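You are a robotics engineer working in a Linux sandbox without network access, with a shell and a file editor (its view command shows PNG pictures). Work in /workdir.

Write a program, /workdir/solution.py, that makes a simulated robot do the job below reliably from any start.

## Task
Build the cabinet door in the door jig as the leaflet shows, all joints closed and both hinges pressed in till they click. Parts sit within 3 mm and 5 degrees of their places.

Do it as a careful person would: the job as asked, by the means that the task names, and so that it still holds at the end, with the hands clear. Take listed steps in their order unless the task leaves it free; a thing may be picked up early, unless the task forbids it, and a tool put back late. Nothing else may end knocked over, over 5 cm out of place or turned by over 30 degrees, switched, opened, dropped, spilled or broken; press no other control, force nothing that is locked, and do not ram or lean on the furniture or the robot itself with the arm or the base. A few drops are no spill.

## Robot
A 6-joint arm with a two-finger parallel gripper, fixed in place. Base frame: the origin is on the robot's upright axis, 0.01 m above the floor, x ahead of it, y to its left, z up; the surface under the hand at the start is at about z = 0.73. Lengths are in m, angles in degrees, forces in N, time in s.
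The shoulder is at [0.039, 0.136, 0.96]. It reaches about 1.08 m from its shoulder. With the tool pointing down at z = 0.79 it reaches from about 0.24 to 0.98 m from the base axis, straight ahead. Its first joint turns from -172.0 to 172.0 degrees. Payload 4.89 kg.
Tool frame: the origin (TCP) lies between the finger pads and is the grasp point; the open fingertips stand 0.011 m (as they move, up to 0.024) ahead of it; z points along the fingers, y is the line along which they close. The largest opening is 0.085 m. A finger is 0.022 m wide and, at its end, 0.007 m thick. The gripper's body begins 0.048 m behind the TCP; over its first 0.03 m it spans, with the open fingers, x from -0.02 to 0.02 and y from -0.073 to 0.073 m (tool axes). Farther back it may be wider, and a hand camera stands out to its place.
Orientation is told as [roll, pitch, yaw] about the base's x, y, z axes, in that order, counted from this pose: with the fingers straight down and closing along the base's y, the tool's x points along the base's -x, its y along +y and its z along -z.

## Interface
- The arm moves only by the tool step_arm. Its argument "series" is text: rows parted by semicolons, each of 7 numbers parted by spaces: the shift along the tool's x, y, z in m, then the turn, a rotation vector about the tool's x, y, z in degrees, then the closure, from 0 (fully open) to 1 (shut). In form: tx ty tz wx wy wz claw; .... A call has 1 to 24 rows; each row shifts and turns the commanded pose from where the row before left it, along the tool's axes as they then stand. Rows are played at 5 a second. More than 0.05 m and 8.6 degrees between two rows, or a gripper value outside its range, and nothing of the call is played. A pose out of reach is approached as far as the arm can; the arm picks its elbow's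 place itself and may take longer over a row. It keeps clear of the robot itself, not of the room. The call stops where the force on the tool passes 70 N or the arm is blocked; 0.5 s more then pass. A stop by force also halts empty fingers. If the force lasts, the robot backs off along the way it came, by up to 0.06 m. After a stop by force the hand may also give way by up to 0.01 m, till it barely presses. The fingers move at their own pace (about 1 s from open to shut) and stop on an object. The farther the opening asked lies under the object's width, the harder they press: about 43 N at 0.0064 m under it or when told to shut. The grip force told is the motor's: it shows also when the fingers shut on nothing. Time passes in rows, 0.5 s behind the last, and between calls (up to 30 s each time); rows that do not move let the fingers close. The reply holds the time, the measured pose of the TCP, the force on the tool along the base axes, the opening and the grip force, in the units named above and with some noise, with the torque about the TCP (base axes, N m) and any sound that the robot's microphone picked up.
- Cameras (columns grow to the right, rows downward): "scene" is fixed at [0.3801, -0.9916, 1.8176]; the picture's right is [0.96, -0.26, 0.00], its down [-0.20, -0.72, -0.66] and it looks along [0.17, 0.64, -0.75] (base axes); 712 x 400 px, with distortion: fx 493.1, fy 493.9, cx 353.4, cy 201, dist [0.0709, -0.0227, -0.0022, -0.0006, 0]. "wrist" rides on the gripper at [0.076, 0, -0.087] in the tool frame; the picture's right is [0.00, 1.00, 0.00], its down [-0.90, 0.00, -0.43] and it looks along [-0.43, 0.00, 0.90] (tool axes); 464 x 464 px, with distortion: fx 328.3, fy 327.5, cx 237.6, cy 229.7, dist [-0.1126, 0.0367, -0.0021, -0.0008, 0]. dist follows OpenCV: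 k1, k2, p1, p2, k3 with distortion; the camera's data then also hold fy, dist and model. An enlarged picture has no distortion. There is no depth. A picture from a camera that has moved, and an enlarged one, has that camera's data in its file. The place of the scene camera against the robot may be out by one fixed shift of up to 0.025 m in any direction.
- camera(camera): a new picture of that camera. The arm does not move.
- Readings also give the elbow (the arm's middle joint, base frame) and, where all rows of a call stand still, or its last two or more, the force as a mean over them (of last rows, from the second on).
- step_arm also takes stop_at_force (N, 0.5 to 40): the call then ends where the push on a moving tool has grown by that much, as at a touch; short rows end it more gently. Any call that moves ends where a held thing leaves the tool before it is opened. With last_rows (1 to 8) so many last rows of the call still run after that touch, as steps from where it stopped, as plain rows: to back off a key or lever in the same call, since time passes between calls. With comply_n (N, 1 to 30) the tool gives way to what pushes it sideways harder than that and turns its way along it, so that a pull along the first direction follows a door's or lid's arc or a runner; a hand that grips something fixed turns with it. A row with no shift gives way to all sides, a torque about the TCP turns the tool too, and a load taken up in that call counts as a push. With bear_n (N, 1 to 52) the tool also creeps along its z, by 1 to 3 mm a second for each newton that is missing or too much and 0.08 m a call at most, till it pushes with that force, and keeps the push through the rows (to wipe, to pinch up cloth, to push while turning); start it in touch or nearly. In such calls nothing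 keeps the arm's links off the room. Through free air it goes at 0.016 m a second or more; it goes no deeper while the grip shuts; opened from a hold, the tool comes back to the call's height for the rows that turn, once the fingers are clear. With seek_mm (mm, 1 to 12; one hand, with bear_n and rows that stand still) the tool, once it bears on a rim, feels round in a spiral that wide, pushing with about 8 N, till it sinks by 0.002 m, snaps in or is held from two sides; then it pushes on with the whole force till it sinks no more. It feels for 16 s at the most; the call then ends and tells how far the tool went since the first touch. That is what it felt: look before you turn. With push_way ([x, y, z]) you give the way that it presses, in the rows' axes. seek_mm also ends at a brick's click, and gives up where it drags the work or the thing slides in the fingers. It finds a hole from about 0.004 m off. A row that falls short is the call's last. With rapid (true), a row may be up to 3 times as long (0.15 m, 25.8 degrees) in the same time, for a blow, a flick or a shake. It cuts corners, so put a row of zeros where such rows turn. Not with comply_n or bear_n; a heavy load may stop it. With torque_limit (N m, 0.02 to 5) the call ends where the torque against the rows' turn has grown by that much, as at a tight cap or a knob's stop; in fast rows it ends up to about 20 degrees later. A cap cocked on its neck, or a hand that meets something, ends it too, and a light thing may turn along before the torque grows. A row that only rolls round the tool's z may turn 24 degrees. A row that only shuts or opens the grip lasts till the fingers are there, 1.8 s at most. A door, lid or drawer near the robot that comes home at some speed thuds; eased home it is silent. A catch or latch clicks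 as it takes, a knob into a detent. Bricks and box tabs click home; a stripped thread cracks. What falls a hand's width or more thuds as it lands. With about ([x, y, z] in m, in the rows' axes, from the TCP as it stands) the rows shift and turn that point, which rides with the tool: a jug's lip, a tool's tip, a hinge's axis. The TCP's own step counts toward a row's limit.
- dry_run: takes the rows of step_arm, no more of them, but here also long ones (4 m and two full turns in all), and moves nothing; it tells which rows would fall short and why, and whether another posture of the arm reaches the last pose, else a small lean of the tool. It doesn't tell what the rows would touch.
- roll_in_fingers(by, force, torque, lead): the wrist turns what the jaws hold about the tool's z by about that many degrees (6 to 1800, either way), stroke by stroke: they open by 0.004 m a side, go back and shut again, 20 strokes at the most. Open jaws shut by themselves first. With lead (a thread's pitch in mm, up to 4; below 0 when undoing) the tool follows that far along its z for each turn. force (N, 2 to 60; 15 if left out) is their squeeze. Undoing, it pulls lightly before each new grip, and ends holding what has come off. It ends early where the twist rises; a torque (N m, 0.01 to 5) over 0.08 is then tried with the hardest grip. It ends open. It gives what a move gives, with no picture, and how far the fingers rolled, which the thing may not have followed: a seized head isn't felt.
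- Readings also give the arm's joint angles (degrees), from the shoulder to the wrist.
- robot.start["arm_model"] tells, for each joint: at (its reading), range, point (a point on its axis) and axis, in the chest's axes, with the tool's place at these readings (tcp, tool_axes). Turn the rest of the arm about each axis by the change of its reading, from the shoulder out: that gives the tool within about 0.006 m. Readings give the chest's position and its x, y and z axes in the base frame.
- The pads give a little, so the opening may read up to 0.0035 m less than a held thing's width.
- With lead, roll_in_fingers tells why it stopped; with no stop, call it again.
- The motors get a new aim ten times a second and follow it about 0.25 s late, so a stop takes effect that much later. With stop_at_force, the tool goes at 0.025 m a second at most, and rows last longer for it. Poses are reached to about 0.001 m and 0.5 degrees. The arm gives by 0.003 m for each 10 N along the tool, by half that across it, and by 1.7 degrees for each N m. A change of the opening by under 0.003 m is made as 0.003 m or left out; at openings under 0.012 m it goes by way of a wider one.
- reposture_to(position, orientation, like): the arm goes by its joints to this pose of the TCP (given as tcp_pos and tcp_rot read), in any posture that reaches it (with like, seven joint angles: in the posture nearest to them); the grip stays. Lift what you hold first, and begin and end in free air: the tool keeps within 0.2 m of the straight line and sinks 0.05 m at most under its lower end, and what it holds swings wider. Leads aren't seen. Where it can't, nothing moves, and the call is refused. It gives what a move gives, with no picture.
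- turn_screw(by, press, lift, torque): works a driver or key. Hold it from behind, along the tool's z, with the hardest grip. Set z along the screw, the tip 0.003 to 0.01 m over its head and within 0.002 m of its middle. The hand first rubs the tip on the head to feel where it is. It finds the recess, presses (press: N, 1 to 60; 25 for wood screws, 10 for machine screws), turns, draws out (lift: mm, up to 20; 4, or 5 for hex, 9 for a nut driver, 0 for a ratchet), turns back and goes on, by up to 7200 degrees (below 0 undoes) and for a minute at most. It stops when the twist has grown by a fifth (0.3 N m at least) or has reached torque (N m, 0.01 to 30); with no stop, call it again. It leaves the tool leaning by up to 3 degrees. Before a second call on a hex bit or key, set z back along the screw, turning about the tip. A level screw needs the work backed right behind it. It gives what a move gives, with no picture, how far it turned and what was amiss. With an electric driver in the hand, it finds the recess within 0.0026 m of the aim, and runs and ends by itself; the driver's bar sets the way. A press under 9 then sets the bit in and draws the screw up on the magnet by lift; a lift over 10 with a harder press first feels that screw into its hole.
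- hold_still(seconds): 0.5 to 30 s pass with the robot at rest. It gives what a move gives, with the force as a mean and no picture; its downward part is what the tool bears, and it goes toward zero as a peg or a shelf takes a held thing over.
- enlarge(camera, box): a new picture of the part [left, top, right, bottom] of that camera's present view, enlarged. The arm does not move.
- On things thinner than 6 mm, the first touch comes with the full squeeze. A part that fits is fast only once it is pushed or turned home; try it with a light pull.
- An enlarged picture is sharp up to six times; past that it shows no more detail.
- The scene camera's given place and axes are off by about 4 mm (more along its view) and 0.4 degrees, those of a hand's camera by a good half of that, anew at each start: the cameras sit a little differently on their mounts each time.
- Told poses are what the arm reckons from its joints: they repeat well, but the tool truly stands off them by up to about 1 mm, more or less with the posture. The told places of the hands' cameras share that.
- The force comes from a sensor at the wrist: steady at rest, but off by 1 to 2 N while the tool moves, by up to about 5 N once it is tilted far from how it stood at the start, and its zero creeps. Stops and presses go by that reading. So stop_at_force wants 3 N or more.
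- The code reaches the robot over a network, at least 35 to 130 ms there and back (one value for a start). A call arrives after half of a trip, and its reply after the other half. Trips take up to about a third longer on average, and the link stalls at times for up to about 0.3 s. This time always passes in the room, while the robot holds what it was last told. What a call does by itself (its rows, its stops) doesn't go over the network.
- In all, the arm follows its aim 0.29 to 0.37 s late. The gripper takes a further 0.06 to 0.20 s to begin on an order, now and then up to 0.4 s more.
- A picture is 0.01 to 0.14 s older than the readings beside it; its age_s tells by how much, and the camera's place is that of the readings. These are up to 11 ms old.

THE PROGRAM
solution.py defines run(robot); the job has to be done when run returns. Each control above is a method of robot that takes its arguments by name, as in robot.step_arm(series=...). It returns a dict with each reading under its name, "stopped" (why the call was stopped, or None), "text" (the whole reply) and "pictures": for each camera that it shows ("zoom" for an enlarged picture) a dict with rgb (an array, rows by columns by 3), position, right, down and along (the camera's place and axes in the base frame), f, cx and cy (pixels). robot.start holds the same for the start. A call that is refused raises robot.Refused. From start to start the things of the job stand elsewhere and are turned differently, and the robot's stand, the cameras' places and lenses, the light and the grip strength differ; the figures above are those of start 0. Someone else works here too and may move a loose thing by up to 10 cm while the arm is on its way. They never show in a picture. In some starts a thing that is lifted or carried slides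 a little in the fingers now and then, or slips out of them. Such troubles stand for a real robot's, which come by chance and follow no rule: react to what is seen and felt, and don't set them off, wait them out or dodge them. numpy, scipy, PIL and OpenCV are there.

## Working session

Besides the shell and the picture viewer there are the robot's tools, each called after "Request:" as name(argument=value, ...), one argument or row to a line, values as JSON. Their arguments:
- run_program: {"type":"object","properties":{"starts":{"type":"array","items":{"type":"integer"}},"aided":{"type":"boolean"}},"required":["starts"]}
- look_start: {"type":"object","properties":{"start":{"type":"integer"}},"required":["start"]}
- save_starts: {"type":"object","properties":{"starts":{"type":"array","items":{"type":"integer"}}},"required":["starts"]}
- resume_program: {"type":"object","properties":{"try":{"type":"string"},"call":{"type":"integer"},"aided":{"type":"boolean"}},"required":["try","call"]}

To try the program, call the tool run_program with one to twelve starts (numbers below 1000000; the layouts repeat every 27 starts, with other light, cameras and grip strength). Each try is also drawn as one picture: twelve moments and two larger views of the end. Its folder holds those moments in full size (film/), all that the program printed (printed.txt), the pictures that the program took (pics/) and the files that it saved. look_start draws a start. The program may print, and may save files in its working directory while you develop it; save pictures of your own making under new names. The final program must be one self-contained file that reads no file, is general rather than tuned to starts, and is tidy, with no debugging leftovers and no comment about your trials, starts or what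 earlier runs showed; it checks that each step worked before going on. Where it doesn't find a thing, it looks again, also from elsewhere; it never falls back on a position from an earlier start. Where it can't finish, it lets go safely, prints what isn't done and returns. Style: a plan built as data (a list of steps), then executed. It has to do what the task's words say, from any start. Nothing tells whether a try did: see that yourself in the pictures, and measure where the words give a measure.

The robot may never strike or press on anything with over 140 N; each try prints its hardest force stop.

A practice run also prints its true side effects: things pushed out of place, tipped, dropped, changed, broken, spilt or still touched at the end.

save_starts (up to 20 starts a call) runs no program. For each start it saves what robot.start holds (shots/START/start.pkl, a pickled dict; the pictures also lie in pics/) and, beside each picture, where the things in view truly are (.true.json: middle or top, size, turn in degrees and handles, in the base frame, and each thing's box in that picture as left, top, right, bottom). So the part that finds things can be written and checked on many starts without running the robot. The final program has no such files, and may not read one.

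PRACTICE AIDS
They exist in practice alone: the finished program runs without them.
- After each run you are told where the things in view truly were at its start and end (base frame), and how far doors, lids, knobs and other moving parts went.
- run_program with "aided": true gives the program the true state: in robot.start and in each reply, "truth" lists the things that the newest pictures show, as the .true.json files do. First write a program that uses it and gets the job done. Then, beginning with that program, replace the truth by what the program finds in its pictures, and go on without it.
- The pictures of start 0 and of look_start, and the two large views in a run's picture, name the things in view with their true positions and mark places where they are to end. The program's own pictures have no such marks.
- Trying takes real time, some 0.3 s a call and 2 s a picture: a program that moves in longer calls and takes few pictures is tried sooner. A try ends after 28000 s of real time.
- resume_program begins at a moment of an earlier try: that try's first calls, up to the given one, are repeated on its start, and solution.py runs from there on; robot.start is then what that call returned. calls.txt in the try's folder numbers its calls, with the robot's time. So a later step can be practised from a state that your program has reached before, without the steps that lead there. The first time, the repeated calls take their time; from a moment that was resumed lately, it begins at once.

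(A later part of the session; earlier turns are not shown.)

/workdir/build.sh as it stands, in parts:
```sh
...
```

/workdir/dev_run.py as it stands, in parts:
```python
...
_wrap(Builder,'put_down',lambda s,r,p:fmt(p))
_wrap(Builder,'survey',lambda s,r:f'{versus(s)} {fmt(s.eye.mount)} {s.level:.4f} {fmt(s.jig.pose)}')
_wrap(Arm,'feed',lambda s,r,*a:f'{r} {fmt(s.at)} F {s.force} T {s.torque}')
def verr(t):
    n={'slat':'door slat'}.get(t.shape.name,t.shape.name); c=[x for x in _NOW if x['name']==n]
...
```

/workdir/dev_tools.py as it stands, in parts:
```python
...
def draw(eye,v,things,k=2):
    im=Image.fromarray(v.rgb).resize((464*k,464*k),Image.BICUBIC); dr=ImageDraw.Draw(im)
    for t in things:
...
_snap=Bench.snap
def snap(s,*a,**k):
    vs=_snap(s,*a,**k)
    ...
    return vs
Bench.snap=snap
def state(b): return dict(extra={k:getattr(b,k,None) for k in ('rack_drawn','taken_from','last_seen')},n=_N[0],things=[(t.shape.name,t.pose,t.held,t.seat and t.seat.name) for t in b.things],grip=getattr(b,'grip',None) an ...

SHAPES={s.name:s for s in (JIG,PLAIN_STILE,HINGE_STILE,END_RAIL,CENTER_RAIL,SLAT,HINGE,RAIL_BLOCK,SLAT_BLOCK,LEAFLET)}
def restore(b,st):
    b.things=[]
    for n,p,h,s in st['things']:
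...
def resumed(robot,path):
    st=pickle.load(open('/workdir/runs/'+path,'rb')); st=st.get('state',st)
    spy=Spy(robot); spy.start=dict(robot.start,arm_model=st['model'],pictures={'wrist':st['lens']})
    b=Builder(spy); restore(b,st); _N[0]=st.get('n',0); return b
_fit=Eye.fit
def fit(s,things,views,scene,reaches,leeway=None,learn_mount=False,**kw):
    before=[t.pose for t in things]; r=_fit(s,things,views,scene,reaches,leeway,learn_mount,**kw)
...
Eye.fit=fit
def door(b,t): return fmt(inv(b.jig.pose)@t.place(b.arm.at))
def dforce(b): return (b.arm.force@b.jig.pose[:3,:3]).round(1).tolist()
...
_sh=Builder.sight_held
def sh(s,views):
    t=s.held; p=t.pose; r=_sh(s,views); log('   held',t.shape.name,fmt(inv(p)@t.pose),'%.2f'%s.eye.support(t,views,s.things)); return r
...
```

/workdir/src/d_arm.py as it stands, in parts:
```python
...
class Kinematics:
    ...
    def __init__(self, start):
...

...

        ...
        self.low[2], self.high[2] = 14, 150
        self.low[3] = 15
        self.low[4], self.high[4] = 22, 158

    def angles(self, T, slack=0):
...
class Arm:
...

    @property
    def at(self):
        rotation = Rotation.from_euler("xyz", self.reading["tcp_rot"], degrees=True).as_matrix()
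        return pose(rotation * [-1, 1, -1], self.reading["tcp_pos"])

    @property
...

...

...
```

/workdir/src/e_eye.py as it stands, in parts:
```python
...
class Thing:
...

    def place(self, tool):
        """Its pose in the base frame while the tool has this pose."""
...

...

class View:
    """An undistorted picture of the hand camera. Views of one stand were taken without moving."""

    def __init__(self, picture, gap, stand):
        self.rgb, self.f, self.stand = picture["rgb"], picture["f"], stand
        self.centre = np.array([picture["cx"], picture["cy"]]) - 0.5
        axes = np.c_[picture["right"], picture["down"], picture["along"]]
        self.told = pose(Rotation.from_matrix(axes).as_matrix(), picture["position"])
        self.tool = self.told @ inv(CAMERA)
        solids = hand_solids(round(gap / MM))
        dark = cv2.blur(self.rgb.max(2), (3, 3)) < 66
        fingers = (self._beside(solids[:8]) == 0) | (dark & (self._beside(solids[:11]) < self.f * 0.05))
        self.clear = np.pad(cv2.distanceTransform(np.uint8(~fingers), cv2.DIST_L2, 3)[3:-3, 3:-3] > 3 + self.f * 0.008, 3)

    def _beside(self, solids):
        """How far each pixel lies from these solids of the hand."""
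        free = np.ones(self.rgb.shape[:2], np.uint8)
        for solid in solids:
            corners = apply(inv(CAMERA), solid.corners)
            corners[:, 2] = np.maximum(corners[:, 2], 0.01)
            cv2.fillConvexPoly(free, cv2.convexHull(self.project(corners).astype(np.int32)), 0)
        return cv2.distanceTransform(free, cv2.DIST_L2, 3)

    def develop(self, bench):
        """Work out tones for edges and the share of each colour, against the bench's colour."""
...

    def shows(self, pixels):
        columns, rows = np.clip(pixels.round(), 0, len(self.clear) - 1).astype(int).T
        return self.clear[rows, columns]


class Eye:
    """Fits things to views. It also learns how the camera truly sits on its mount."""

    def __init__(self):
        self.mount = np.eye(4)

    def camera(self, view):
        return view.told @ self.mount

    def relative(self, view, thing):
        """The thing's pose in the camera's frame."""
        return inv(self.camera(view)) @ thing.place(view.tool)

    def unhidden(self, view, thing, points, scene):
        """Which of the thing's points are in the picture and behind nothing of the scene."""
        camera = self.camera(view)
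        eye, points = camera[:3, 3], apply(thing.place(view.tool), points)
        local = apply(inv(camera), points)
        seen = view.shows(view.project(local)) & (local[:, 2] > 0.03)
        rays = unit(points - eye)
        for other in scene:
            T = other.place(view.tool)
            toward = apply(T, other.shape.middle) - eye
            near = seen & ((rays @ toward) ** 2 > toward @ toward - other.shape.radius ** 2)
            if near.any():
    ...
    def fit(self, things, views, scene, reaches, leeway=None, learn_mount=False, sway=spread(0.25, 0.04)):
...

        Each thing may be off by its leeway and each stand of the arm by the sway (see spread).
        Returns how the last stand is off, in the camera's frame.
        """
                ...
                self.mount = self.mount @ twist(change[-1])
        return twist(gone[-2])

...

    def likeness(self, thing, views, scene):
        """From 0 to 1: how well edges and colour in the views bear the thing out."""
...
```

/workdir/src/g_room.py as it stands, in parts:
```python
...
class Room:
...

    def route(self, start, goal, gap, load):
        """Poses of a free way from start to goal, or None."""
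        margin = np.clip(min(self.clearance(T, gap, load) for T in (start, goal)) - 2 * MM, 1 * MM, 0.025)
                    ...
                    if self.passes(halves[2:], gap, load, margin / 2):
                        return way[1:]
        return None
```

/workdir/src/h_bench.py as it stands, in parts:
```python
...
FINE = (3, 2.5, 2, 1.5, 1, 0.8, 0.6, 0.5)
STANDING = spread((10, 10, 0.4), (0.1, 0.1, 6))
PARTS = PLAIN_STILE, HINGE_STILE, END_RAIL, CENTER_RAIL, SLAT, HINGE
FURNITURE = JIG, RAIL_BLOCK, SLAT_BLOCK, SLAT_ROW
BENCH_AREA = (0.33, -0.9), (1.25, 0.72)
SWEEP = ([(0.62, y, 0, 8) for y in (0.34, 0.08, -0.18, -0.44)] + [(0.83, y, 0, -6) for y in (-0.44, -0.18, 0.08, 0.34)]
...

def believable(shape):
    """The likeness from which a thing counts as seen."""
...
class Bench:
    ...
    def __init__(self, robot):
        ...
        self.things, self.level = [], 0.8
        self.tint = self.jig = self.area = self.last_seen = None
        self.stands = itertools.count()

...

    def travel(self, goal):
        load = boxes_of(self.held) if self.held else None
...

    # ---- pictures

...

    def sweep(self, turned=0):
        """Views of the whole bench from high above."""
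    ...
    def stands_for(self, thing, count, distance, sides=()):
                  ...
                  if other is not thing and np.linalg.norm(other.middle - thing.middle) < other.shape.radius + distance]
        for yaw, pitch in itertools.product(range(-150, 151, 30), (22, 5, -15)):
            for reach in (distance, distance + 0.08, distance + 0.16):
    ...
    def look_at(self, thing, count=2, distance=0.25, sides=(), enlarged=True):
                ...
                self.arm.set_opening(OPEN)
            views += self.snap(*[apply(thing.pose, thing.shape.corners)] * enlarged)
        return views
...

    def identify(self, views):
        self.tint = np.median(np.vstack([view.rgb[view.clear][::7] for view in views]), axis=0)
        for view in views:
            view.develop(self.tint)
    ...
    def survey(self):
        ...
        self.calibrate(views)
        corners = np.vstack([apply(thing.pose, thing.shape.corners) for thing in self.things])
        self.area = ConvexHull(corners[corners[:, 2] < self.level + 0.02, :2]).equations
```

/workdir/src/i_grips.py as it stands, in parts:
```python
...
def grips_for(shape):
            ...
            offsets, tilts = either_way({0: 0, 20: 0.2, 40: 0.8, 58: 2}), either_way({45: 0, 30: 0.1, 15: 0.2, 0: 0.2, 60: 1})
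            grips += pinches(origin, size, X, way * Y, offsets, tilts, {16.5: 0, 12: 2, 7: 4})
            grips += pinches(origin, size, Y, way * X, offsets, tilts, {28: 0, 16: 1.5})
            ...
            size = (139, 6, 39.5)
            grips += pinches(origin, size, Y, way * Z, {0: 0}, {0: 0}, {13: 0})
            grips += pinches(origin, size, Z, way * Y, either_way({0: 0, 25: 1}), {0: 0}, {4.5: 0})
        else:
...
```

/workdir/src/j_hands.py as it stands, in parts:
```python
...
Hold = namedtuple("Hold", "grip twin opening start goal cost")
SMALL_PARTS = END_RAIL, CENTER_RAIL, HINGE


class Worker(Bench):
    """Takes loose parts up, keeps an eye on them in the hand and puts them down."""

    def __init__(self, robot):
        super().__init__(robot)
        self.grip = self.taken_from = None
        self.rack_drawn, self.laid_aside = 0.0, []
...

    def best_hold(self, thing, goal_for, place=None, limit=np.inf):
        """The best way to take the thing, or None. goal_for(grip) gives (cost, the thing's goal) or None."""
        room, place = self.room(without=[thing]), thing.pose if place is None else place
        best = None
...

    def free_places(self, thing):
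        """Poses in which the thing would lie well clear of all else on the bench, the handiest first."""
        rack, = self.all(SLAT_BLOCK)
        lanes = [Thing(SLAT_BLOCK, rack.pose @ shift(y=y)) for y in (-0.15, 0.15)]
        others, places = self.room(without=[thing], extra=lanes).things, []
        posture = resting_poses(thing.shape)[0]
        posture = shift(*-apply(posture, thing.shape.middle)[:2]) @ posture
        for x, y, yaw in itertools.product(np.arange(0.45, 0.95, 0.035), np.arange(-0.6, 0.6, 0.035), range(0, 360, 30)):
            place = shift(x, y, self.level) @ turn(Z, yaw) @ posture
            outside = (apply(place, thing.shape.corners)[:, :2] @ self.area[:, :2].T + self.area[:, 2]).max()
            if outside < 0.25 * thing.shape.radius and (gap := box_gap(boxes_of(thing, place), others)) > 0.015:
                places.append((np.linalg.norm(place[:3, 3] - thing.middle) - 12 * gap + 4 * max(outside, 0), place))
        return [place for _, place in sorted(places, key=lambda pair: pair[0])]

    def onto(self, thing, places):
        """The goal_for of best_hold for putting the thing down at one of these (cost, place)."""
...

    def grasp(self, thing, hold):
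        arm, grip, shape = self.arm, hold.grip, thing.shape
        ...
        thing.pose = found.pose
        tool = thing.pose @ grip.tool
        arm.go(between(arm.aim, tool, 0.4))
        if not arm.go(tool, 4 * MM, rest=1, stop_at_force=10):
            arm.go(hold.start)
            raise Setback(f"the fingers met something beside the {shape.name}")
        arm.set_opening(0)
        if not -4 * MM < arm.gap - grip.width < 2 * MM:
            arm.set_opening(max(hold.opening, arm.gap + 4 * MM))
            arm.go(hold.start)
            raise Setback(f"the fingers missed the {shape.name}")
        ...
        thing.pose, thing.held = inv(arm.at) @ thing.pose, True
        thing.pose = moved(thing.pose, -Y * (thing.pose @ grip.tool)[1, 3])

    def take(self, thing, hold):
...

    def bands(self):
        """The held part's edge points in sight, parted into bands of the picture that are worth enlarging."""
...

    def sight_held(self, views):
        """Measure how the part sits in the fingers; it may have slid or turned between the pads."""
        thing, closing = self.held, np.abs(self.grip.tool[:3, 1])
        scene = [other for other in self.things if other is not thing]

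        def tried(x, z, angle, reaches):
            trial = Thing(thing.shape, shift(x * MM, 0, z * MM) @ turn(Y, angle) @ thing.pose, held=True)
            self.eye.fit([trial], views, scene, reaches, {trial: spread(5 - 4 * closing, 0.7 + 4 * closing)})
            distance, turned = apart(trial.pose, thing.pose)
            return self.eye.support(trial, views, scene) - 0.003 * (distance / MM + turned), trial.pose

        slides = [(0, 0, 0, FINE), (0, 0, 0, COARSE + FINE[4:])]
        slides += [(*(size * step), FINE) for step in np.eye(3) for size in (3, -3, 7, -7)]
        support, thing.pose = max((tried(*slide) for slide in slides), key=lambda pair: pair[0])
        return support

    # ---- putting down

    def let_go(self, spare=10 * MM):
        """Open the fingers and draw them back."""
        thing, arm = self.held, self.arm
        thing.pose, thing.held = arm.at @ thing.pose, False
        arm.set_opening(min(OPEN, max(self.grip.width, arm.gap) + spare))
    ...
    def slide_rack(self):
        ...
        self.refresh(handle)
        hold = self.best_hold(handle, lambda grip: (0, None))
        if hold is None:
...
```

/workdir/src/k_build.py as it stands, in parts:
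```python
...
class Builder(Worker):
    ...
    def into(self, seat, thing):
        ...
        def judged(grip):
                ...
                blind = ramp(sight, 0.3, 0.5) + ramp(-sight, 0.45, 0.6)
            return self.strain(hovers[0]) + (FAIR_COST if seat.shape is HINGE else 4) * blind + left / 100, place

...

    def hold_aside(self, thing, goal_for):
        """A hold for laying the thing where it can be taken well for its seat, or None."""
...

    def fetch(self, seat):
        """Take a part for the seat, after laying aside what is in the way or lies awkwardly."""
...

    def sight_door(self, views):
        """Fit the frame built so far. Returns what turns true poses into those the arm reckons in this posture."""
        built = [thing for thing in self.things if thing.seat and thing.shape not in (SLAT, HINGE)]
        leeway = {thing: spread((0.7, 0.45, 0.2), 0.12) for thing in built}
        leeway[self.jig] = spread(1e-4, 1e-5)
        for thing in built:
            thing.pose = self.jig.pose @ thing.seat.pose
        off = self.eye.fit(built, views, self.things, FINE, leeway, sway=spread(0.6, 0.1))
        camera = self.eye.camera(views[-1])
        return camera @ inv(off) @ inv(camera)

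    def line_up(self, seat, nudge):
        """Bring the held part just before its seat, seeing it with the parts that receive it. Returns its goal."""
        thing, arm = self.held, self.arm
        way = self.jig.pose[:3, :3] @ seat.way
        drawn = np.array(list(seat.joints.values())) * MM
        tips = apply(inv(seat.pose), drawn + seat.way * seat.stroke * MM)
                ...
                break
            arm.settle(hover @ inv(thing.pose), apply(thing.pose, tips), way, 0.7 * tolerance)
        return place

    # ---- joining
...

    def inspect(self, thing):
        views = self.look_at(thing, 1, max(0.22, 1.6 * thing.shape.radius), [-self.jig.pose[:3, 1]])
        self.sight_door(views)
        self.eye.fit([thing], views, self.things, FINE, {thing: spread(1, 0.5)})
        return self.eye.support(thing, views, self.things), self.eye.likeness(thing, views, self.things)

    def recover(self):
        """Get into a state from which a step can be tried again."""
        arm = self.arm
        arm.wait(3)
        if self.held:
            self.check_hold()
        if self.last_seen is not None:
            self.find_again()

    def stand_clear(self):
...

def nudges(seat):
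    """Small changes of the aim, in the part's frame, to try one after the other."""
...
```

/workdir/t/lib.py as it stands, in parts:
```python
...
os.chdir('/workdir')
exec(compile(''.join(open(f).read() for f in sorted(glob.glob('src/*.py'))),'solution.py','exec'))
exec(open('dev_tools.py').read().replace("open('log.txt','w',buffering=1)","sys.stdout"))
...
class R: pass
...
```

View /workdir/t/a.png

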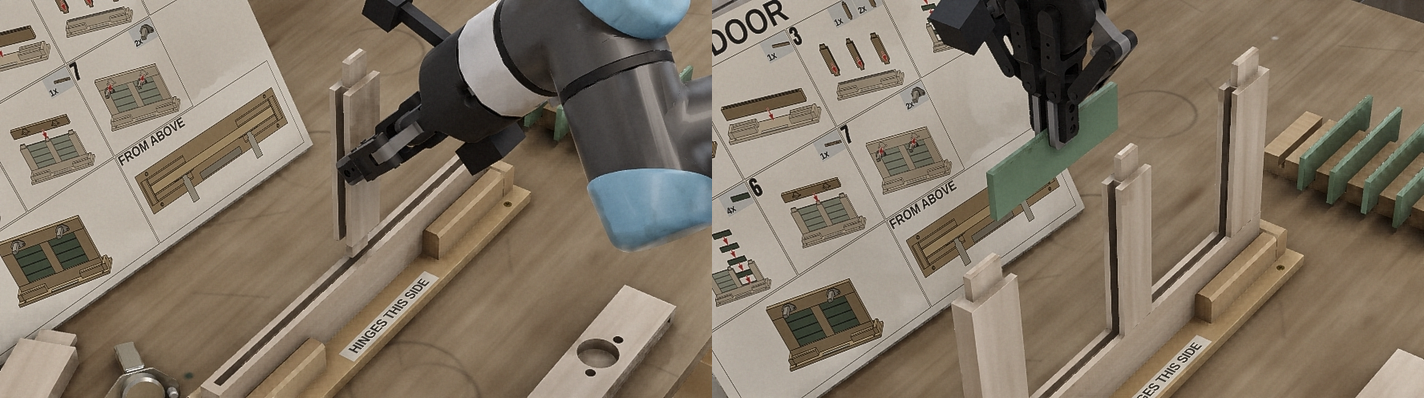

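```bash
cd /workdir && cat > t/x.py <<'E'
exec(open('/workdir/t/lib.py').read())
def mk(a):
    st=pickle.load(open(f't/state{a}.pkl','rb')); r=R(); r.start=dict(pickle.load(open('shots/0/start.pkl','rb')),arm_model=st['model']); b=Builder(r); restore(b,st); return b
for a in range(12):
    b=mk(a); J=inv(b.jig.pose); out=[]
    for t in b.loose(*SMALL_PARTS,PLAIN_STILE,HINGE_STILE,LEAFLET,RAIL_BLOCK,SLAT_BLOCK):
        p=apply(J,t.middle)*1e3
        if t.shape in SMALL_PARTS and (abs(p[1])>130 or abs(p[0])>260): continue
        T=J@t.pose; out.append(f'{t.shape.name[:7]} {p.round(0).astype(int).tolist()}'+(f' n{T[:3,1].round(2).tolist()} l{T[:3,2].round(1).tolist()}' if t.shape in SMALL_PARTS else ''))
    print(a,'; '.join(out).replace(', ',','))
E
python3 t/x.py
```

```text
0 hinge s [-38,-175,-2]; plain s [-23,-79,13]; rail bl [-316,-12,4]; slat bl [372,-96,0]; leaflet [-84,299,134]
1 hinge s [-31,-223,-2]; plain s [-13,-111,13]; rail bl [-285,-62,4]; slat bl [313,-65,-2]; leaflet [-209,300,129]; end rai [4,76,6] n[0.02,-0.1,-0.99] l[-0.6,0.8,-0.1]; center  [-23,-70,-2] n[0.0,-0.02,-1.0] l[1.0,-0.0,0.0]
2 hinge s [-30,-208,-2]; plain s [8,-101,13]; rail bl [-300,-50,4]; slat bl [346,-53,-1]; leaflet [-129,308,132]; end rai [-162,68,4] n[0.0,-0.2,-0.98] l[-1.0,0.1,-0.0]
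3 hinge s [-71,-204,-2]; plain s [18,-138,13]; rail bl [-300,-50,4]; slat bl [366,22,-1]; leaflet [-23,318,131]; end rai [4,-16,10] n[0.0,0.01,-1.0] l[-0.9,0.5,0.0]
4 hinge s [42,-207,-4]; plain s [21,-100,13]; rail bl [-277,-25,4]; slat bl [320,21,-1]; leaflet [-152,301,130]; center  [-17,-67,5] n[0.01,0.18,-0.98] l[-1.0,-0.2,-0.0]; end rai [-23,93,5] n[-0.01,-0.1,-1.0] l[-0.1,-1.0,0.1]; end rai [-189,110,-3] n[0.01,0.03,-1.0] l[-0.9,0.4,0.0]
5 hinge s [41,-185,-2]; plain s [58,-81,13]; rail bl [-288,-44,4]; slat bl [342,-80,-1]; leaflet [-102,303,133]; end rai [-133,-74,13] n[0.19,-0.98,-0.0] l[-1.0,-0.2,-0.0]; end rai [-6,76,6] n[0.01,-0.11,-0.99] l[-0.5,0.9,-0.1]
6 hinge s [-50,-179,-2]; plain s [-21,-86,13]; rail bl [-317,-19,3]; slat bl [321,-23,-1]; leaflet [-120,310,131]; end rai [-19,27,9] n[0.01,-0.0,-1.0] l[-0.3,1.0,-0.0]
7 hinge s [14,-212,-2]; plain s [20,-85,13]; rail bl [-300,-50,4]; slat bl [361,-33,-2]; leaflet [0,266,133]; cup hin [-167,64,25] n[0.01,-0.02,-1.0] l[-0.6,-0.8,0.0]
8 hinge s [25,-206,-2]; plain s [0,-105,13]; rail bl [-300,-50,3]; slat bl [335,-70,-1]; leaflet [-119,295,132]
9 hinge s [-51,-210,-2]; plain s [-41,-109,13]; rail bl [-299,-50,4]; slat bl [379,-76,0]; leaflet [-35,282,130]; cup hin [-182,97,-1] n[-0.54,-0.79,0.29] l[0.2,0.2,1.0]
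10 hinge s [0,-190,-2]; plain s [0,-105,13]; rail bl [-300,-50,4]; slat bl [336,-70,-1]; leaflet [-120,295,133]; center  [-40,8,9] n[0.0,-0.0,-1.0] l[-0.6,0.8,-0.0]; end rai [-49,97,4] n[0.01,-0.09,-1.0] l[-0.8,0.6,-0.1]
11 hinge s [4,-195,-2]; plain s [-58,-124,13]; rail bl [-270,45,4]; slat bl [354,-78,-2]; leaflet [-156,310,133]; end rai [-70,97,16] n[-0.03,0.04,-1.0] l[-0.8,-0.6,0.0]; center  [-23,-29,10] n[0.0,-0.01,-1.0] l[0.9,0.3,-0.0]
```

```bash
cd /workdir && git init -q 2>/dev/null; printf 'runs\nshots\nt/*.png\nt/*.pkl\nstart0\npics\n' > .gitignore; git add -A >/dev/null 2>&1; git -c user.name=a -c user.email=a@b commit -qm ctx4 2>&1 | tail -1
cat > ed.py <<'E'
def sub(f,a,b,n=1):
    f='/workdir/'+(f if '.' in f else [x for x in __import__('glob').glob('src/*.py',root_dir='/workdir') if x.startswith('src/'+f)][0])
    s=open(f).read(); assert s.count(a)>=1 and (n==0 or s.count(a)==n),(f,s.count(a),a[:60]); open(f,'w').write(s.replace(a,b))
def span(f,a,z,b):
    "replace from a up to (not including) z"
    f='/workdir/'+(f if '.' in f else [x for x in __import__('glob').glob('src/*.py',root_dir='/workdir') if x.startswith('src/'+f)][0])
    s=open(f).read(); assert s.count(a)==1,(f,s.count(a),a[:60]); i=s.index(a); j=s.index(z,i+len(a)) if z else len(s); open(f,'w').write(s[:i]+b+s[j:])
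E
python3 - <<'E'
from ed import *
span('e','class View:','    def develop(','''class View:
    """An undistorted picture. Views of one stand were taken by one camera without moving."""

    def __init__(self, picture, stand):
        self.rgb, self.f, self.stand = picture["rgb"], picture["f"], stand
        self.centre = np.array([picture["cx"], picture["cy"]]) - 0.5
        self.told = camera_pose(picture)
        self.tool = self.clear = self.tones = self.colours = None

    def beside(self, bodies):
        """How far each pixel lies from these convex bodies, given by corners in the camera's frame."""
        free = np.ones(self.rgb.shape[:2], np.uint8)
        for corners in bodies:
            pixels = self.project(np.maximum(corners, [-np.inf, -np.inf, 0.01]))
            cv2.fillConvexPoly(free, cv2.convexHull(pixels.astype(np.int32)), 0)
        return cv2.distanceTransform(free, cv2.DIST_L2, 3)

    def mask(self, covered, margin):
        """Leave out these pixels, a margin about them and the picture's border."""
        self.clear = np.pad(cv2.distanceTransform(np.uint8(~covered), cv2.DIST_L2, 3)[3:-3, 3:-3] > margin, 3)

''')
span('e','    def shows(','class Eye','''    def shows(self, pixels):
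        rows, columns = np.clip(pixels[:, ::-1].round(), 0, np.subtract(self.clear.shape, 1)).astype(int).T
        return self.clear[rows, columns]


class HandView(View):
    """A view of the hand camera, less the fingers."""

    def __init__(self, picture, stand, gap):
        super().__init__(picture, stand)
        self.tool = self.told @ inv(CAMERA)
        hand = [apply(inv(CAMERA), solid.corners) for solid in hand_solids(round(gap / MM))]
        dark = cv2.blur(self.rgb.max(2), (3, 3)) < 66
        self.mask((self.beside(hand[:8]) == 0) | (dark & (self.beside(hand[:11]) < self.f * 0.05)), 3 + self.f * 0.008)


class SideView(View):
    """A view of the fixed camera, less the arm and the hand."""

    def __init__(self, picture, stand, gap, tool, balls):
        super().__init__(picture, stand)
        self.tool, back = tool, inv(self.told)
        disc = np.array(ring(0, 0, 0, 2))[:, [0, 2, 1]]
        robot = [apply(back @ tool, solid.corners) for solid in hand_solids(round(gap / MM))]
        robot += [apply(back, middle) + radius * disc for middle, radius in zip(*balls)]
        self.mask(self.beside(robot) == 0, 2 + self.f * 0.002)


''')
sub('e','class View:','''def camera_pose(picture):
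    axes = np.c_[picture["right"], picture["down"], picture["along"]]
    return pose(Rotation.from_matrix(axes).as_matrix(), picture["position"])


class View:''')
sub('e','''    def __init__(self, picture, stand):
        self.rgb, self.f, self.stand = picture["rgb"], picture["f"], stand
        self.centre = np.array([picture["cx"], picture["cy"]]) - 0.5
        self.told = camera_pose(picture)
        self.tool = self.clear = self.tones = self.colours = None
''','''    def __init__(self, picture, stand, told, tool):
        self.rgb, self.f, self.stand = picture["rgb"], picture["f"], stand
        self.centre = np.array([picture["cx"], picture["cy"]]) - 0.5
        self.told, self.tool = told, tool
        self.clear = self.tones = self.colours = None
''')
sub('e','''        super().__init__(picture, stand)
        self.tool = self.told @ inv(CAMERA)
''','''        told = camera_pose(picture)
        super().__init__(picture, stand, told, told @ inv(CAMERA))
''')
sub('e','''    def __init__(self, picture, stand, gap, tool, balls):
        super().__init__(picture, stand)
        self.tool, back = tool, inv(self.told)
        disc =''','''    def __init__(self, picture, stand, gap, camera, tool, balls):
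        super().__init__(picture, stand, camera, tool)
        back, disc = inv(camera),''')
sub('e','return view.told @ self.mount','return view.told @ self.mount if isinstance(view, HandView) else view.told')
sub('e','''Each thing may be off by its leeway and each stand of the arm by the sway (see spread).
        Returns how the last stand is off, in the camera's frame.''','''Each thing may be off by its leeway and each stand of a camera by the sway (see spread).
        Returns how each stand is off, in its camera's frame.''')
sub('e','return twist(gone[-2])','return {stand: twist(off) for stand, off in zip(stands, gone[len(things):])}')
sub('e','''    def likeness(self''','''    def joint_support(self, thing, views, scene):
        """The support, counting both cameras alike."""
        return np.mean([self.support(thing, [view for view in views if isinstance(view, kind)], scene)
                        for kind in (HandView, SideView)])

    def likeness(self''')

# bench
span('h','    def snap(','    def sweep(','''    def frame(self, name, camera, points, border):
        """The box of a camera's picture that holds these points, with a border of some pixels."""
        lens = self.robot.start["pictures"][name]
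        size = np.array(lens["rgb"].shape[1::-1])
        local = apply(inv(camera), points)
        flat = np.clip(local[:, :2] / np.maximum(local[:, 2:], 0.02), -0.56 * size / lens["f"], 0.56 * size / lens["f"])
        square = (flat ** 2).sum(1, keepdims=True)
        pixels = lens["f"] * flat * (1 + lens["dist"][0] * square + lens["dist"][1] * square ** 2) + (lens["cx"], lens["cy"])
        half = size * np.clip(((np.ptp(pixels, axis=0) / 2 + border) / size).max(), 1 / 12, 1 / 2)
        middle = np.clip((pixels.min(0) + pixels.max(0)) / 2, half, size - half)
        return [int(v) for v in (*(middle - half), *(middle + half))]

    def snap(self, *subjects):
        """Views of the hand camera: the whole picture, and one enlarged on each set of points that it shows."""
        def view_of(box):
            view = HandView(self.robot.enlarge(camera="wrist", box=box)["pictures"]["zoom"], stand, self.arm.gap)
            if self.tint is not None:
                view.develop(self.tint)
            return view

        stand, side = next(self.stands), len(self.robot.start["pictures"]["wrist"]["rgb"])
        whole = view_of([0, 0, side, side])
        camera = self.eye.camera(whole)
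        frames = [self.frame("wrist", camera, points, 14) for points in subjects
                  if np.abs(whole.project(apply(inv(camera), points.mean(0))) - whole.centre).max() < side / 2]
        return [whole] + [view_of(box) for box in frames if box[2] - box[0] < 0.82 * side]

    def side_view(self, points):
        """A view of the fixed camera, enlarged on these points."""
        arm, box = self.arm, self.frame("scene", self.side_camera, points, 14)
        view = SideView(self.robot.enlarge(camera="scene", box=box)["pictures"]["zoom"], SIDE_STAND, arm.gap,
                        self.side_camera, arm.at, arm.kinematics.balls(arm.angles))
        if self.side_tint is None:
            self.side_tint = bench_colour([view])
        view.develop(self.side_tint)
        return view

''')
sub('h','''        self.tint = self.jig = self.area = self.last_seen = None
''','''        self.side_camera = camera_pose(robot.start["pictures"]["scene"])
        self.tint = self.side_tint = self.jig = self.area = self.last_seen = None
''')
sub('h','''def believable(''','''def bench_colour(views):
    return np.median(np.vstack([view.rgb[view.clear][::7] for view in views]), axis=0)


def believable(''')
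sub('h','np.median(np.vstack([view.rgb[view.clear][::7] for view in views]), axis=0)\n        for','bench_colour(views)\n        for')
sub('h','BENCH_AREA =','SIDE_STAND = -1\nBENCH_AREA =')
sub('h','''    def identify(''','''    def calibrate_side(self):
        """Learn where the fixed camera truly stands, from the things that the hand camera has found."""
        marks = self.all(JIG, PLAIN_STILE, HINGE_STILE, RAIL_BLOCK, END_RAIL, CENTER_RAIL) + self.all(SLAT)[::3]
        fixed = dict.fromkeys(marks, FIXED)

        def tried(camera, views, reaches):
            for view in views:
                view.told = camera
            camera = camera @ self.eye.fit(marks, views, self.things, reaches, fixed, sway=spread(12, 0.4))[SIDE_STAND]
            for view in views:
                view.told = camera
            return np.mean([self.eye.support(mark, views, self.things) for mark in marks]), camera

        wide = [self.side_view(np.vstack([thing.corners for thing in self.all(JIG, HINGE_STILE)]))]
        starts = [self.side_camera @ shift(x, y) for x, y in itertools.product(np.linspace(-0.03, 0.03, 5), repeat=2)]
        _, self.side_camera = max((tried(start, wide, (12, 10, 8, 6, 4, 3)) for start in starts), key=lambda pair: pair[0])
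        subjects = [self.all(*shapes) for shapes in ([JIG], [HINGE_STILE, PLAIN_STILE], [SLAT], [RAIL_BLOCK, CENTER_RAIL])]
        close = [self.side_view(np.vstack([thing.corners for thing in things])) for things in subjects]
        _, self.side_camera = tried(self.side_camera, close, FINE)

    def identify(''')
sub('h','STANDING =','FIXED = spread(1e-4, 1e-5)\nSTANDING =')
span('h','''        corners = np.vstack([apply(thing.pose, thing.shape.corners) for thing in self.things])''',None,'''        self.stand_clear()
        self.calibrate_side()
        corners = np.vstack([thing.corners for thing in self.things] + [self.jig.middle + WORK_SPACE.corners])
        self.area = ConvexHull(corners[corners[:, 2] < self.level + 0.03, :2]).equations


''')
sub('h','SWEEP =','WORK_SPACE = block(300, 1150, 2)\nSWEEP =')
sub('h','apply(thing.pose, thing.shape.corners)','thing.corners',0)
sub('e','''    def place(self, tool):''','''    @property
    def corners(self):
        return apply(self.pose, self.shape.corners)

    def place(self, tool):''')
span('h','    def travel(','    # ---- pictures','''    def overhang(self, points):
        """How far these points stand out of the area that is known to be bench."""
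        return (points[:, :2] @ self.area[:, :2].T + self.area[:, 2]).max()

    def check_hold(self):
        if self.held and self.arm.gap < 2 * MM:
            self.lose(self.held, "slipped out of the fingers")

    def travel(self, goal):
        """Go to a tool pose by a free way; what is held stays over the bench if it can."""
        arm, thing = self.arm, self.held
        ways = self.room().routes(arm.aim, goal, arm.gap, boxes_of(thing) if thing else None)
        way = next(ways, None)
        if way is None:
            raise Setback("there is no free way for the arm")
        if thing:
            way = next((way for way in itertools.chain([way], itertools.islice(ways, 12))
                        if self.overhang(np.array([apply(T, thing.middle) for T in way])) < 0), way)
            way = [between(arm.aim, way[0], 0.35), *way[:-1], between([arm.aim, *way][-2], goal, 0.65), goal]
        arrived = arm.play(way, rest=2)
        self.check_hold()
        if not arrived:
            raise Setback(f"the arm was stopped on its way ({arm.reading['stopped']})")

    def stand_clear(self):
        self.travel(moved(tool_down(), (0.42, 0.15, 1.15)))

''')
sub('g','''    def route(self, start, goal, gap, load):
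        """Poses of a free way from start to goal, or None."""''','''    def routes(self, start, goal, gap, load):
        """Free ways from start to goal, each as poses, the short ones first."""''')
sub('g','''                        return way[1:]
        return None
''','''                        yield way[1:]
''')
sub('d','''        self.low[3] = 15
''','''        self.low[3] = 15
        self.low[5], self.high[5] = self.low[5] - 2, self.high[5] + 2
''')
E
sed -n '/def __init__(self, start)/,/def angles/p' src/d_arm.py
```

```text
bash: line 219: git: command not found
    def __init__(self, start):
        model = start["arm_model"]
        point, axis = np.array(model["point"]), np.array(model["axis"])
        sideways = axis[1]

        def length(a, b):
            return np.linalg.norm(np.cross(point[b] - point[a], sideways))

        self.shoulder = point[0] + start["chest position"]
        self.upper, self.fore = length(1, 3), length(3, 4)
        self.wrist = (point[5] - point[6]) @ axis[5]
        self.offset = (point[6] - point[0]) @ sideways
        self.hand = (model["tcp"] - point[5]) @ axis[6]
        self.low, self.high = np.delete(np.array(model["range"]), 2, 0).T + [[4], [-4]]
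        self.low[2], self.high[2] = 14, 150
        self.low[3] = 15
        self.low[5], self.high[5] = self.low[5] - 2, self.high[5] + 2
        self.low[4], self.high[4] = 22, 158

    def angles(self, T, slack=0):
```

```bash
cd /workdir && rm -f .gitignore && python3 - <<'E'
from ed import *
sub('j','self.grip = self.taken_from = None','self.grip = self.taken_from = self.in_hand = self.last_support = None')
sub('j','''    def best_hold(self, thing, goal_for, place=None, limit=np.inf):''','''    def best_hold(self, thing, goal_for=lambda grip: (0, None), place=None, limit=np.inf, extra=()):''')
sub('j','room, place = self.room(without=[thing]), thing.pose','room, place = self.room([thing], extra), thing.pose')
sub('j','self.best_hold(handle, lambda grip: (0, None))','self.best_hold(handle)')
span('j','    def free_places(','    def onto(','''    def free_places(self, thing):
        """Poses in which the thing would lie well clear of all else on the bench: the two handiest for each turn."""
        rack, = self.all(SLAT_BLOCK)
        reserved = [Thing(SLAT_BLOCK, rack.pose @ shift(y=y)) for y in (-0.15, 0.15)] + [Thing(ROUND_THE_DOOR, self.jig.pose)]
        others, places = self.room([thing], reserved).things, []
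        for posture, yaw in itertools.product(resting_poses(thing.shape)[:1 + (thing.shape is HINGE)], range(0, 360, 30)):
            turned, spots = turn(Z, yaw) @ shift(*-apply(posture, thing.shape.middle)[:2]) @ posture, []
            for x, y in itertools.product(np.arange(0.45, 0.9, 0.035), np.arange(-0.6, 0.6, 0.035)):
                place = moved(turned, (x, y, self.level))
                if self.overhang(apply(place, thing.shape.corners)) < 0 and (gap := box_gap(boxes_of(thing, place), others)) > 0.015:
                    spots.append((np.linalg.norm(place[:3, 3] - thing.middle) - 12 * gap + 2 * abs(np.hypot(x, y) - 0.68), place))
            places += [place for _, place in sorted(spots, key=lambda pair: pair[0])[:8:7]]
        return places

''')
sub('j','SMALL_PARTS = END_RAIL, CENTER_RAIL, HINGE\n','''SMALL_PARTS = END_RAIL, CENTER_RAIL, HINGE
ROUND_THE_DOOR = Shape("room to work on the door", PALE, [block(440, (-70, 400), (-12, 250))], spacing=60)
SLIDES = ([(size * np.sin(way), size * np.cos(way), 0) for size in (5, 10) for way in np.arange(8) * np.pi / 4]
          + [(0, down, side * angle) for down in (0, 5) for side in (1, -1) for angle in (4, 9, 16)])
''')
span('j','''        tool = thing.pose @ grip.tool
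        arm.go(between''','''        if not -4 * MM''','''        tool = thing.pose @ grip.tool
        arm.go(between(arm.aim, tool, 0.4))
        if not arm.go(tool, 4 * MM, rest=1, stop_at_force=10) and apart(arm.at, tool)[0] > 2 * MM:
            arm.go(hold.start)
            raise Setback(f"the fingers met something beside the {shape.name}")
        if shape is SLAT and grip.width > 0.02:
            self.touch_down(tool[:3, 2])
        arm.set_opening(0)
''')
sub('j','''    def grasp(self''','''    def touch_down(self, way):
        """Bring the fingertips just onto what a thin part lies on."""
        arm = self.arm
        arm.wait()
        free = arm.force
        for _ in range(4):
            arm.go(moved(arm.aim, 1.2 * MM * way), rest=2)
            if (free - arm.force) @ way > 1.5:
                return

    def grasp(self''')
sub('j','''        thing.pose = moved(thing.pose, -Y * (thing.pose @ grip.tool)[1, 3])
''','''        thing.pose = self.in_hand = moved(thing.pose, -Y * (thing.pose @ grip.tool)[1, 3])
        self.last_support = 1.0
''')
span('j','    def check_hold(','    def bands(','')
span('j','    def sight_held(','    # ---- putting down','''    def sight_held(self, views):
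        """Measure how the part sits in the fingers; it may have slid or turned between the pads."""
        thing, closing = self.held, np.abs(self.grip.tool[:3, 1])
        scene = [other for other in self.things if other is not thing]
        pads = shift(z=15 * MM)

        def tried(x, z, angle):
            start = shift(x * MM, 0, z * MM) @ pads @ turn(Y, angle) @ inv(pads) @ self.in_hand
            trial = Thing(thing.shape, start, held=True)
            self.eye.fit([trial], views, scene, FINE, {trial: spread(2 - 1.4 * closing, 0.3 + 1.2 * closing)})
            support = self.eye.joint_support(trial, views, scene)
            return support - 0.005 * np.linalg.norm((x, z, angle)), support, start, trial.pose

        tries = [tried(0, 0, 0)]
        if tries[0][1] < self.last_support - 0.06:
            tries += [tried(*slide) for slide in SLIDES]
        _, self.last_support, self.in_hand, thing.pose = max(tries, key=lambda result: result[0])

    def held_corners(self):
        return apply(self.arm.at, self.held.corners)

''')
sub('j','''        self.check_hold()
        self.sight_held(self.snap())
''','''        self.sight_held(self.snap() + [self.side_view(self.held_corners())])
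''')
sub('i','{0: 0}, {4.5: 0})','{0: 0}, {11: 0, 4.5: 2})')
sub('i','{16.5: 0, 12: 2, 7: 4}','{16.5: 0, 12: 2, 7: 5, 5: 7}')
sub('i','{0: 0}, {0: 0}, {13: 0})','{0: 0}, {0: 0}, {16: 0, 11: 1})')

span('k','    def hold_aside(','    def fetch(','''    def hold_aside(self, thing, limit):
        """A hold for laying the thing where it can be taken for its seat at a cost under the limit, or None."""
        goals = [self.into(seat, thing) for seat in SEATS.values() if seat.shape is thing.shape and not self.seated(seat.name)]
        places = []
        for place in self.free_places(thing):
            holds = [self.best_hold(thing, goal_for, place, limit=FAIR_COST) for goal_for in goals]
            places.append((np.mean([hold.cost if hold else 2 * FAIR_COST for hold in holds]), place))
        return self.best_hold(thing, self.onto(thing, sorted((pair for pair in places if pair[0] < limit), key=lambda pair: pair[0])))

    def move_aside(self, thing, limit=np.inf, waiting=()):
        """(part, hold) for laying the thing aside, or for first laying aside what hinders that; or None."""
        hindering = self.covering(thing.shape, thing.pose, but=thing)
        if not set(hindering) - set(waiting) and thing.shape in SMALL_PARTS and self.laid_aside.count(thing) < 4:
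            if hold := self.hold_aside(thing, limit):
                return thing, hold
        gaps = {other: box_gap(boxes_of(thing), boxes_of(other)) for other in self.loose(*SMALL_PARTS) if other is not thing}
        for other in hindering + [other for other in sorted(gaps, key=gaps.get) if gaps[other] < 0.02]:
            if other not in waiting and (move := self.move_aside(other, waiting=(thing, *waiting))):
                return move
        return None

    def cramped(self, part):
        """Whether the part lies where the door will stand, or so near it that the hand would not get at it."""
        door = Thing(DOOR, self.jig.pose)
        gap = box_gap(boxes_of(part), boxes_of(door), 0.1)
        return gap < 0 or gap < 0.1 and not self.best_hold(part, limit=3, extra=[door])

    def next_move(self, seat):
        """(part, hold, whether it goes to the seat or aside) for the next thing to do toward filling the seat."""
        for other in sorted(self.loose(*SMALL_PARTS), key=lambda other: -other.middle[2]):
            if other.shape is not seat.shape and self.cramped(other) and (move := self.move_aside(other)):
                return *move, False
        parts = sorted(self.loose(seat.shape), key=lambda part: -np.linalg.norm(part.middle[:2]))
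        best, limit = None, np.inf
        for part in parts:
            if not self.covering(part.shape, part.pose, but=part) and (hold := self.best_hold(part, self.into(seat, part), limit=limit)):
                best, limit = (part, hold, True), hold.cost - (3 if part.shape is SLAT else 0.5)
        if limit > FAIR_COST:
            for part in parts:
                if move := self.move_aside(part, limit - 1):
                    return *move, False
        if best is None:
            self.lose(parts[0], "cannot be gripped as it lies")
        return best

''')
sub('k','(FAIR_COST if seat.shape is HINGE else 4) * blind','3 * blind')
span('k','    def sight_door(','    def line_up(','''    def sight_door(self, views):
        """Fit the frame built so far, and set the fixed camera's view right against the hand camera's.

        Returns what turns true poses into those that the arm reckons in this posture.
        """
        built = [thing for thing in self.things if thing.seat and thing.shape not in (SLAT, HINGE)]
        leeway = {thing: spread((0.7, 0.45, 0.2), 0.12) for thing in built} | {self.jig: FIXED}
        for thing in built:
            thing.pose = self.jig.pose @ thing.seat.pose
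        off = self.eye.fit(built, views, self.things, FINE, leeway, sway=spread(0.6, 0.1))
        camera, side = self.eye.camera(views[0]), views[-1]
        reckoned = camera @ inv(off[views[0].stand]) @ inv(camera)
        side.told = reckoned @ side.told @ off[SIDE_STAND]
        return reckoned

''')
span('k','''            self.check_hold()
            views = self.snap(*self.bands()''','''            hover =''','''            joints = [apply(self.jig.pose, point + block(50, 24, 40).corners) for point in drawn]
            views = self.snap(*self.bands(), *joints) + [self.side_view(np.vstack([self.held_corners(), *joints]))]
            place = self.sight_door(views) @ self.aim_for(seat) @ nudge
            self.sight_held(views)
''')
sub('k','''way, 0.7 * tolerance)
''','''way, 0.7 * tolerance)
            self.check_hold()
''')
span('k','    def inspect(','    def recover(','''    def inspect(self, thing):
        seat = thing.seat
        views = self.look_at(thing, 1, max(0.22, 1.6 * thing.shape.radius), [-self.jig.pose[:3, 1]])
        views.append(self.side_view(np.vstack([thing.corners, apply(self.jig.pose, np.array(list(seat.joints.values())) * MM)])))
        self.things.remove(thing)
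        place = self.sight_door(views) @ self.aim_for(seat)
        tries = []
        for short in np.arange(0, seat.stroke + 4, 4):
            trial = Thing(thing.shape, moved(place, -short * MM * self.jig.pose[:3, :3] @ seat.way))
            self.eye.fit([trial], views, self.things, FINE, {trial: spread(1.5, 1)})
            tries.append((self.eye.likeness(trial, views, self.things), self.eye.joint_support(trial, views, self.things), inv(place) @ trial.pose))
        self.things.append(thing)
        return [("%.2f %.2f" % t[:2], fmt(t[2])) for t in (tries[0], max(tries[2:], key=lambda t: t[0]))]

''')
span('k','    def stand_clear(','def nudges','\n')
sub('h','range(-150, 151, 30), (22, 5, -15))','range(-150, 151, 30), (22, 5, -15, -32)[:3 + bool(len(sides))])')

# dev
sub('dev_tools.py',"('rack_drawn','taken_from','last_seen')","('rack_drawn','taken_from','last_seen','side_camera','side_tint','in_hand','last_support')")
sub('dev_tools.py',"lens={k:v for k,v in b.robot.start['pictures']['wrist'].items() if k!='rgb'}","pictures={n:dict(p,rgb=np.zeros(p['rgb'].shape[:2]+(0,))) for n,p in b.robot.start['pictures'].items()}")
sub('dev_tools.py',"pictures={'wrist':st['lens']}","pictures=st['pictures']")
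sub('dev_tools.py',"resize((464*k,464*k),","resize((v.rgb.shape[1]*k,v.rgb.shape[0]*k),")
sub('dev_tools.py',"Bench.snap=snap\n","""Bench.snap=snap
_side=Bench.side_view
def side(s,p):
    v=_side(s,p); v.call=_N[0]; _VIEWS.append(dict(call=v.call,rgb=v.rgb,f=v.f,centre=v.centre,told=v.told,stand=v.stand,gap=s.arm.gap,tool=v.tool,balls=s.arm.kinematics.balls(s.arm.angles))); return v
Bench.side_view=side
""")
span('dev_tools.py','def fit(s,','def door(','''def save_views(b,views,things=()):
    for v in views: draw(b.eye,v,list({*b.things,*things})).save(f'v{v.call:04d}.jpg',quality=85)
''')
span('dev_tools.py','def sh(s,',None,'''def verr(t,tool=None):
    n={'slat':'door slat'}.get(t.shape.name,t.shape.name); c=[x for x in _NOW if x['name']==n]; m=apply(t.place(tool),t.shape.middle)
    return c and ((m-min(c,key=lambda x:np.linalg.norm(m-x['centre']))['centre'])*1e3).round(1).tolist()
def sh(s,views):
    t=s.held; p=t.pose; a=s.in_hand
    if s.last_support==1: pickle.dump(dict(state=state(s),views=_VIEWS[-len(views):],truth=list(_NOW)),open(f'held{_N[0]}.pkl','wb'))
    t0=time.process_time(); _sh(s,views); save_views(s,views)
    log('   held',t.shape.name,fmt(inv(p)@t.pose),'%.2f/%.2f'%(s.eye.support(t,views[:-1],s.things),s.eye.support(t,views[-1:],s.things)),'err',verr(t,s.arm.at),'SLID '+fmt(s.in_hand@inv(a)) if apart(a,s.in_hand)[0]>1e-5 else '','cpu %.0f'%(time.process_time()-t0))
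Builder.sight_held=sh
_sd=Builder.sight_door
def sd(s,views):
    c=views[-1].told; r=_sd(s,views); J=s.jig.pose@shift(z=.1)
    log('   door',fmt(inv(J)@r@J),'side',(apply(inv(views[-1].told)@r,J[:3,3])-apply(inv(c),J[:3,3])).round(4)*1e3,[((inv(s.jig.pose)@t.pose)[:3,3]*1e3-t.seat.pose[:3,3]*1e3).round(1).tolist() for t in s.things if t.seat and t.shape not in (JIG,SLAT,HINGE)]); return r
Builder.sight_door=sd
''')
span('dev_run.py','def verr(','_print=','')
sub('dev_run.py',"{fmt(s.jig.pose)}')","{fmt(s.jig.pose)} side {fmt(inv(camera_pose(s.robot.start[\"pictures\"][\"scene\"]))@s.side_camera)}')")
span('t/lib.py','def mkview','def load','''def mkview(v,tint=None):
    T=v['told']; pic=dict(rgb=v['rgb'],f=v['f'],cx=v['centre'][0]+.5,cy=v['centre'][1]+.5,right=T[:3,0],down=T[:3,1],along=T[:3,2],position=T[:3,3])
    w=SideView(pic,v['stand'],v['gap'],T,v['tool'],v['balls']) if 'balls' in v else HandView(pic,v['stand'],v['gap']); w.call=v['call']
    if tint is not None: w.develop(tint)
    return w
''')
E
grep -n "def stand_clear" -A3 src/*.py; python3 --version; ./build.sh dev_run.py; mkdir -p bak; cp -r src bak/024; sed -i 's/corners = np.vstack.*/corners = np.vstack([t.corners for t in b.things]+[b.jig.middle+WORK_SPACE.corners]); b.area=ConvexHull(corners[corners[:, 2] < b.level + 0.03, :2]).equations/' t/p1.py; (python3 t/p1.py 0 1 2 3 4 5 > t/o1 2>&1 & python3 t/p1.py 6 7 8 9 10 11 > t/o2 2>&1; wait); cat t/o1 t/o2
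```

```text
src/h_bench.py:81:    def stand_clear(self):
src/h_bench.py-82-        self.travel(moved(tool_down(), (0.42, 0.15, 1.15)))
src/h_bench.py-83-
src/h_bench.py-84-    # ---- pictures
Python 3.13.15
2070 solution.py
0 plain stile 0.0; center rail 5.0; left rail 0.0; right rail 6.0; hinge stile 0.4; left hinge 0.3; right hinge 1.5
1 ASIDE end rail[0.62 0.42] 0.0; plain stile 0.0 (2s); ASIDE center rail[ 0.62 -0.07] 9.0 (3s); center rail 0.0; left rail 0.0; ASIDE cup hinge[0.62 0.36] 3.9; right rail 2.0; hinge stile 0.4; left hinge 0.7; right hinge 2.5
2 ASIDE center rail[0.69 0.17] 2.0 (2s); plain stile 0.0; ASIDE end rail[ 0.66 -0.11] 2.2; center rail 0.0; left rail 0.4; right rail 0.0; hinge stile 0.4; left hinge 1.0; right hinge 2.0
3 ASIDE end rail[0.8  0.38] 0.3; plain stile 0.0; center rail 0.2; left rail 0.3; right rail 0.0; hinge stile 0.4; left hinge 0.6; right hinge 2.5
4 ASIDE end rail[0.66 0.24] 0.0; ASIDE end rail[0.87 0.28] 0.2 (4s); plain stile 0.0 (2s); center rail 0.0; left rail 0.3; right rail 0.0; hinge stile 0.4; left hinge 0.8; right hinge 0.0
5 ASIDE end rail[ 0.73 -0.6 ] 6.0; plain stile 0.0; center rail 0.6; left rail 0.0; right rail 0.0; hinge stile 0.4; left hinge 1.2; right hinge 2.0
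6 ASIDE end rail[0.8  0.21] 0.2; plain stile 0.0; center rail 0.0; left rail 0.3; right rail 2.4; hinge stile 0.4; left hinge 0.0; right hinge 0.8
7 ASIDE cup hinge[0.8  0.48] 0.2; ASIDE end rail[0.87 0.42] 9.0 (2s); plain stile 0.0; center rail 0.0; left rail 5.1; right rail 0.4; hinge stile 0.4; left hinge 0.5; right hinge 1.0
8 plain stile 0.0; center rail 2.5; left rail 2.0; right rail 2.3; hinge stile 0.4; left hinge 2.8; right hinge 1.5
9 ASIDE cup hinge[0.8  0.33] 1.5; plain stile 0.0; center rail 0.0; left rail 0.0; right rail 0.0; hinge stile 0.4; left hinge 1.7; right hinge 2.0
10 ASIDE center rail[0.55 0.17] 0.0; ASIDE end rail[0.87 0.38] 6.0 (2s); plain stile 0.0; center rail 0.0; left rail 0.6; right rail 0.0; hinge stile 0.4; left hinge 2.1; right hinge 1.5
11 ASIDE end rail[0.76 0.42] 0.0; ASIDE center rail[0.87 0.38] 0.0; ASIDE end rail[ 0.69 -0.56] 0.3; plain stile 0.0; center rail 0.0; left rail 0.0; right rail 0.4; hinge stile 0.4; left hinge 3.5; right hinge 1.5
```

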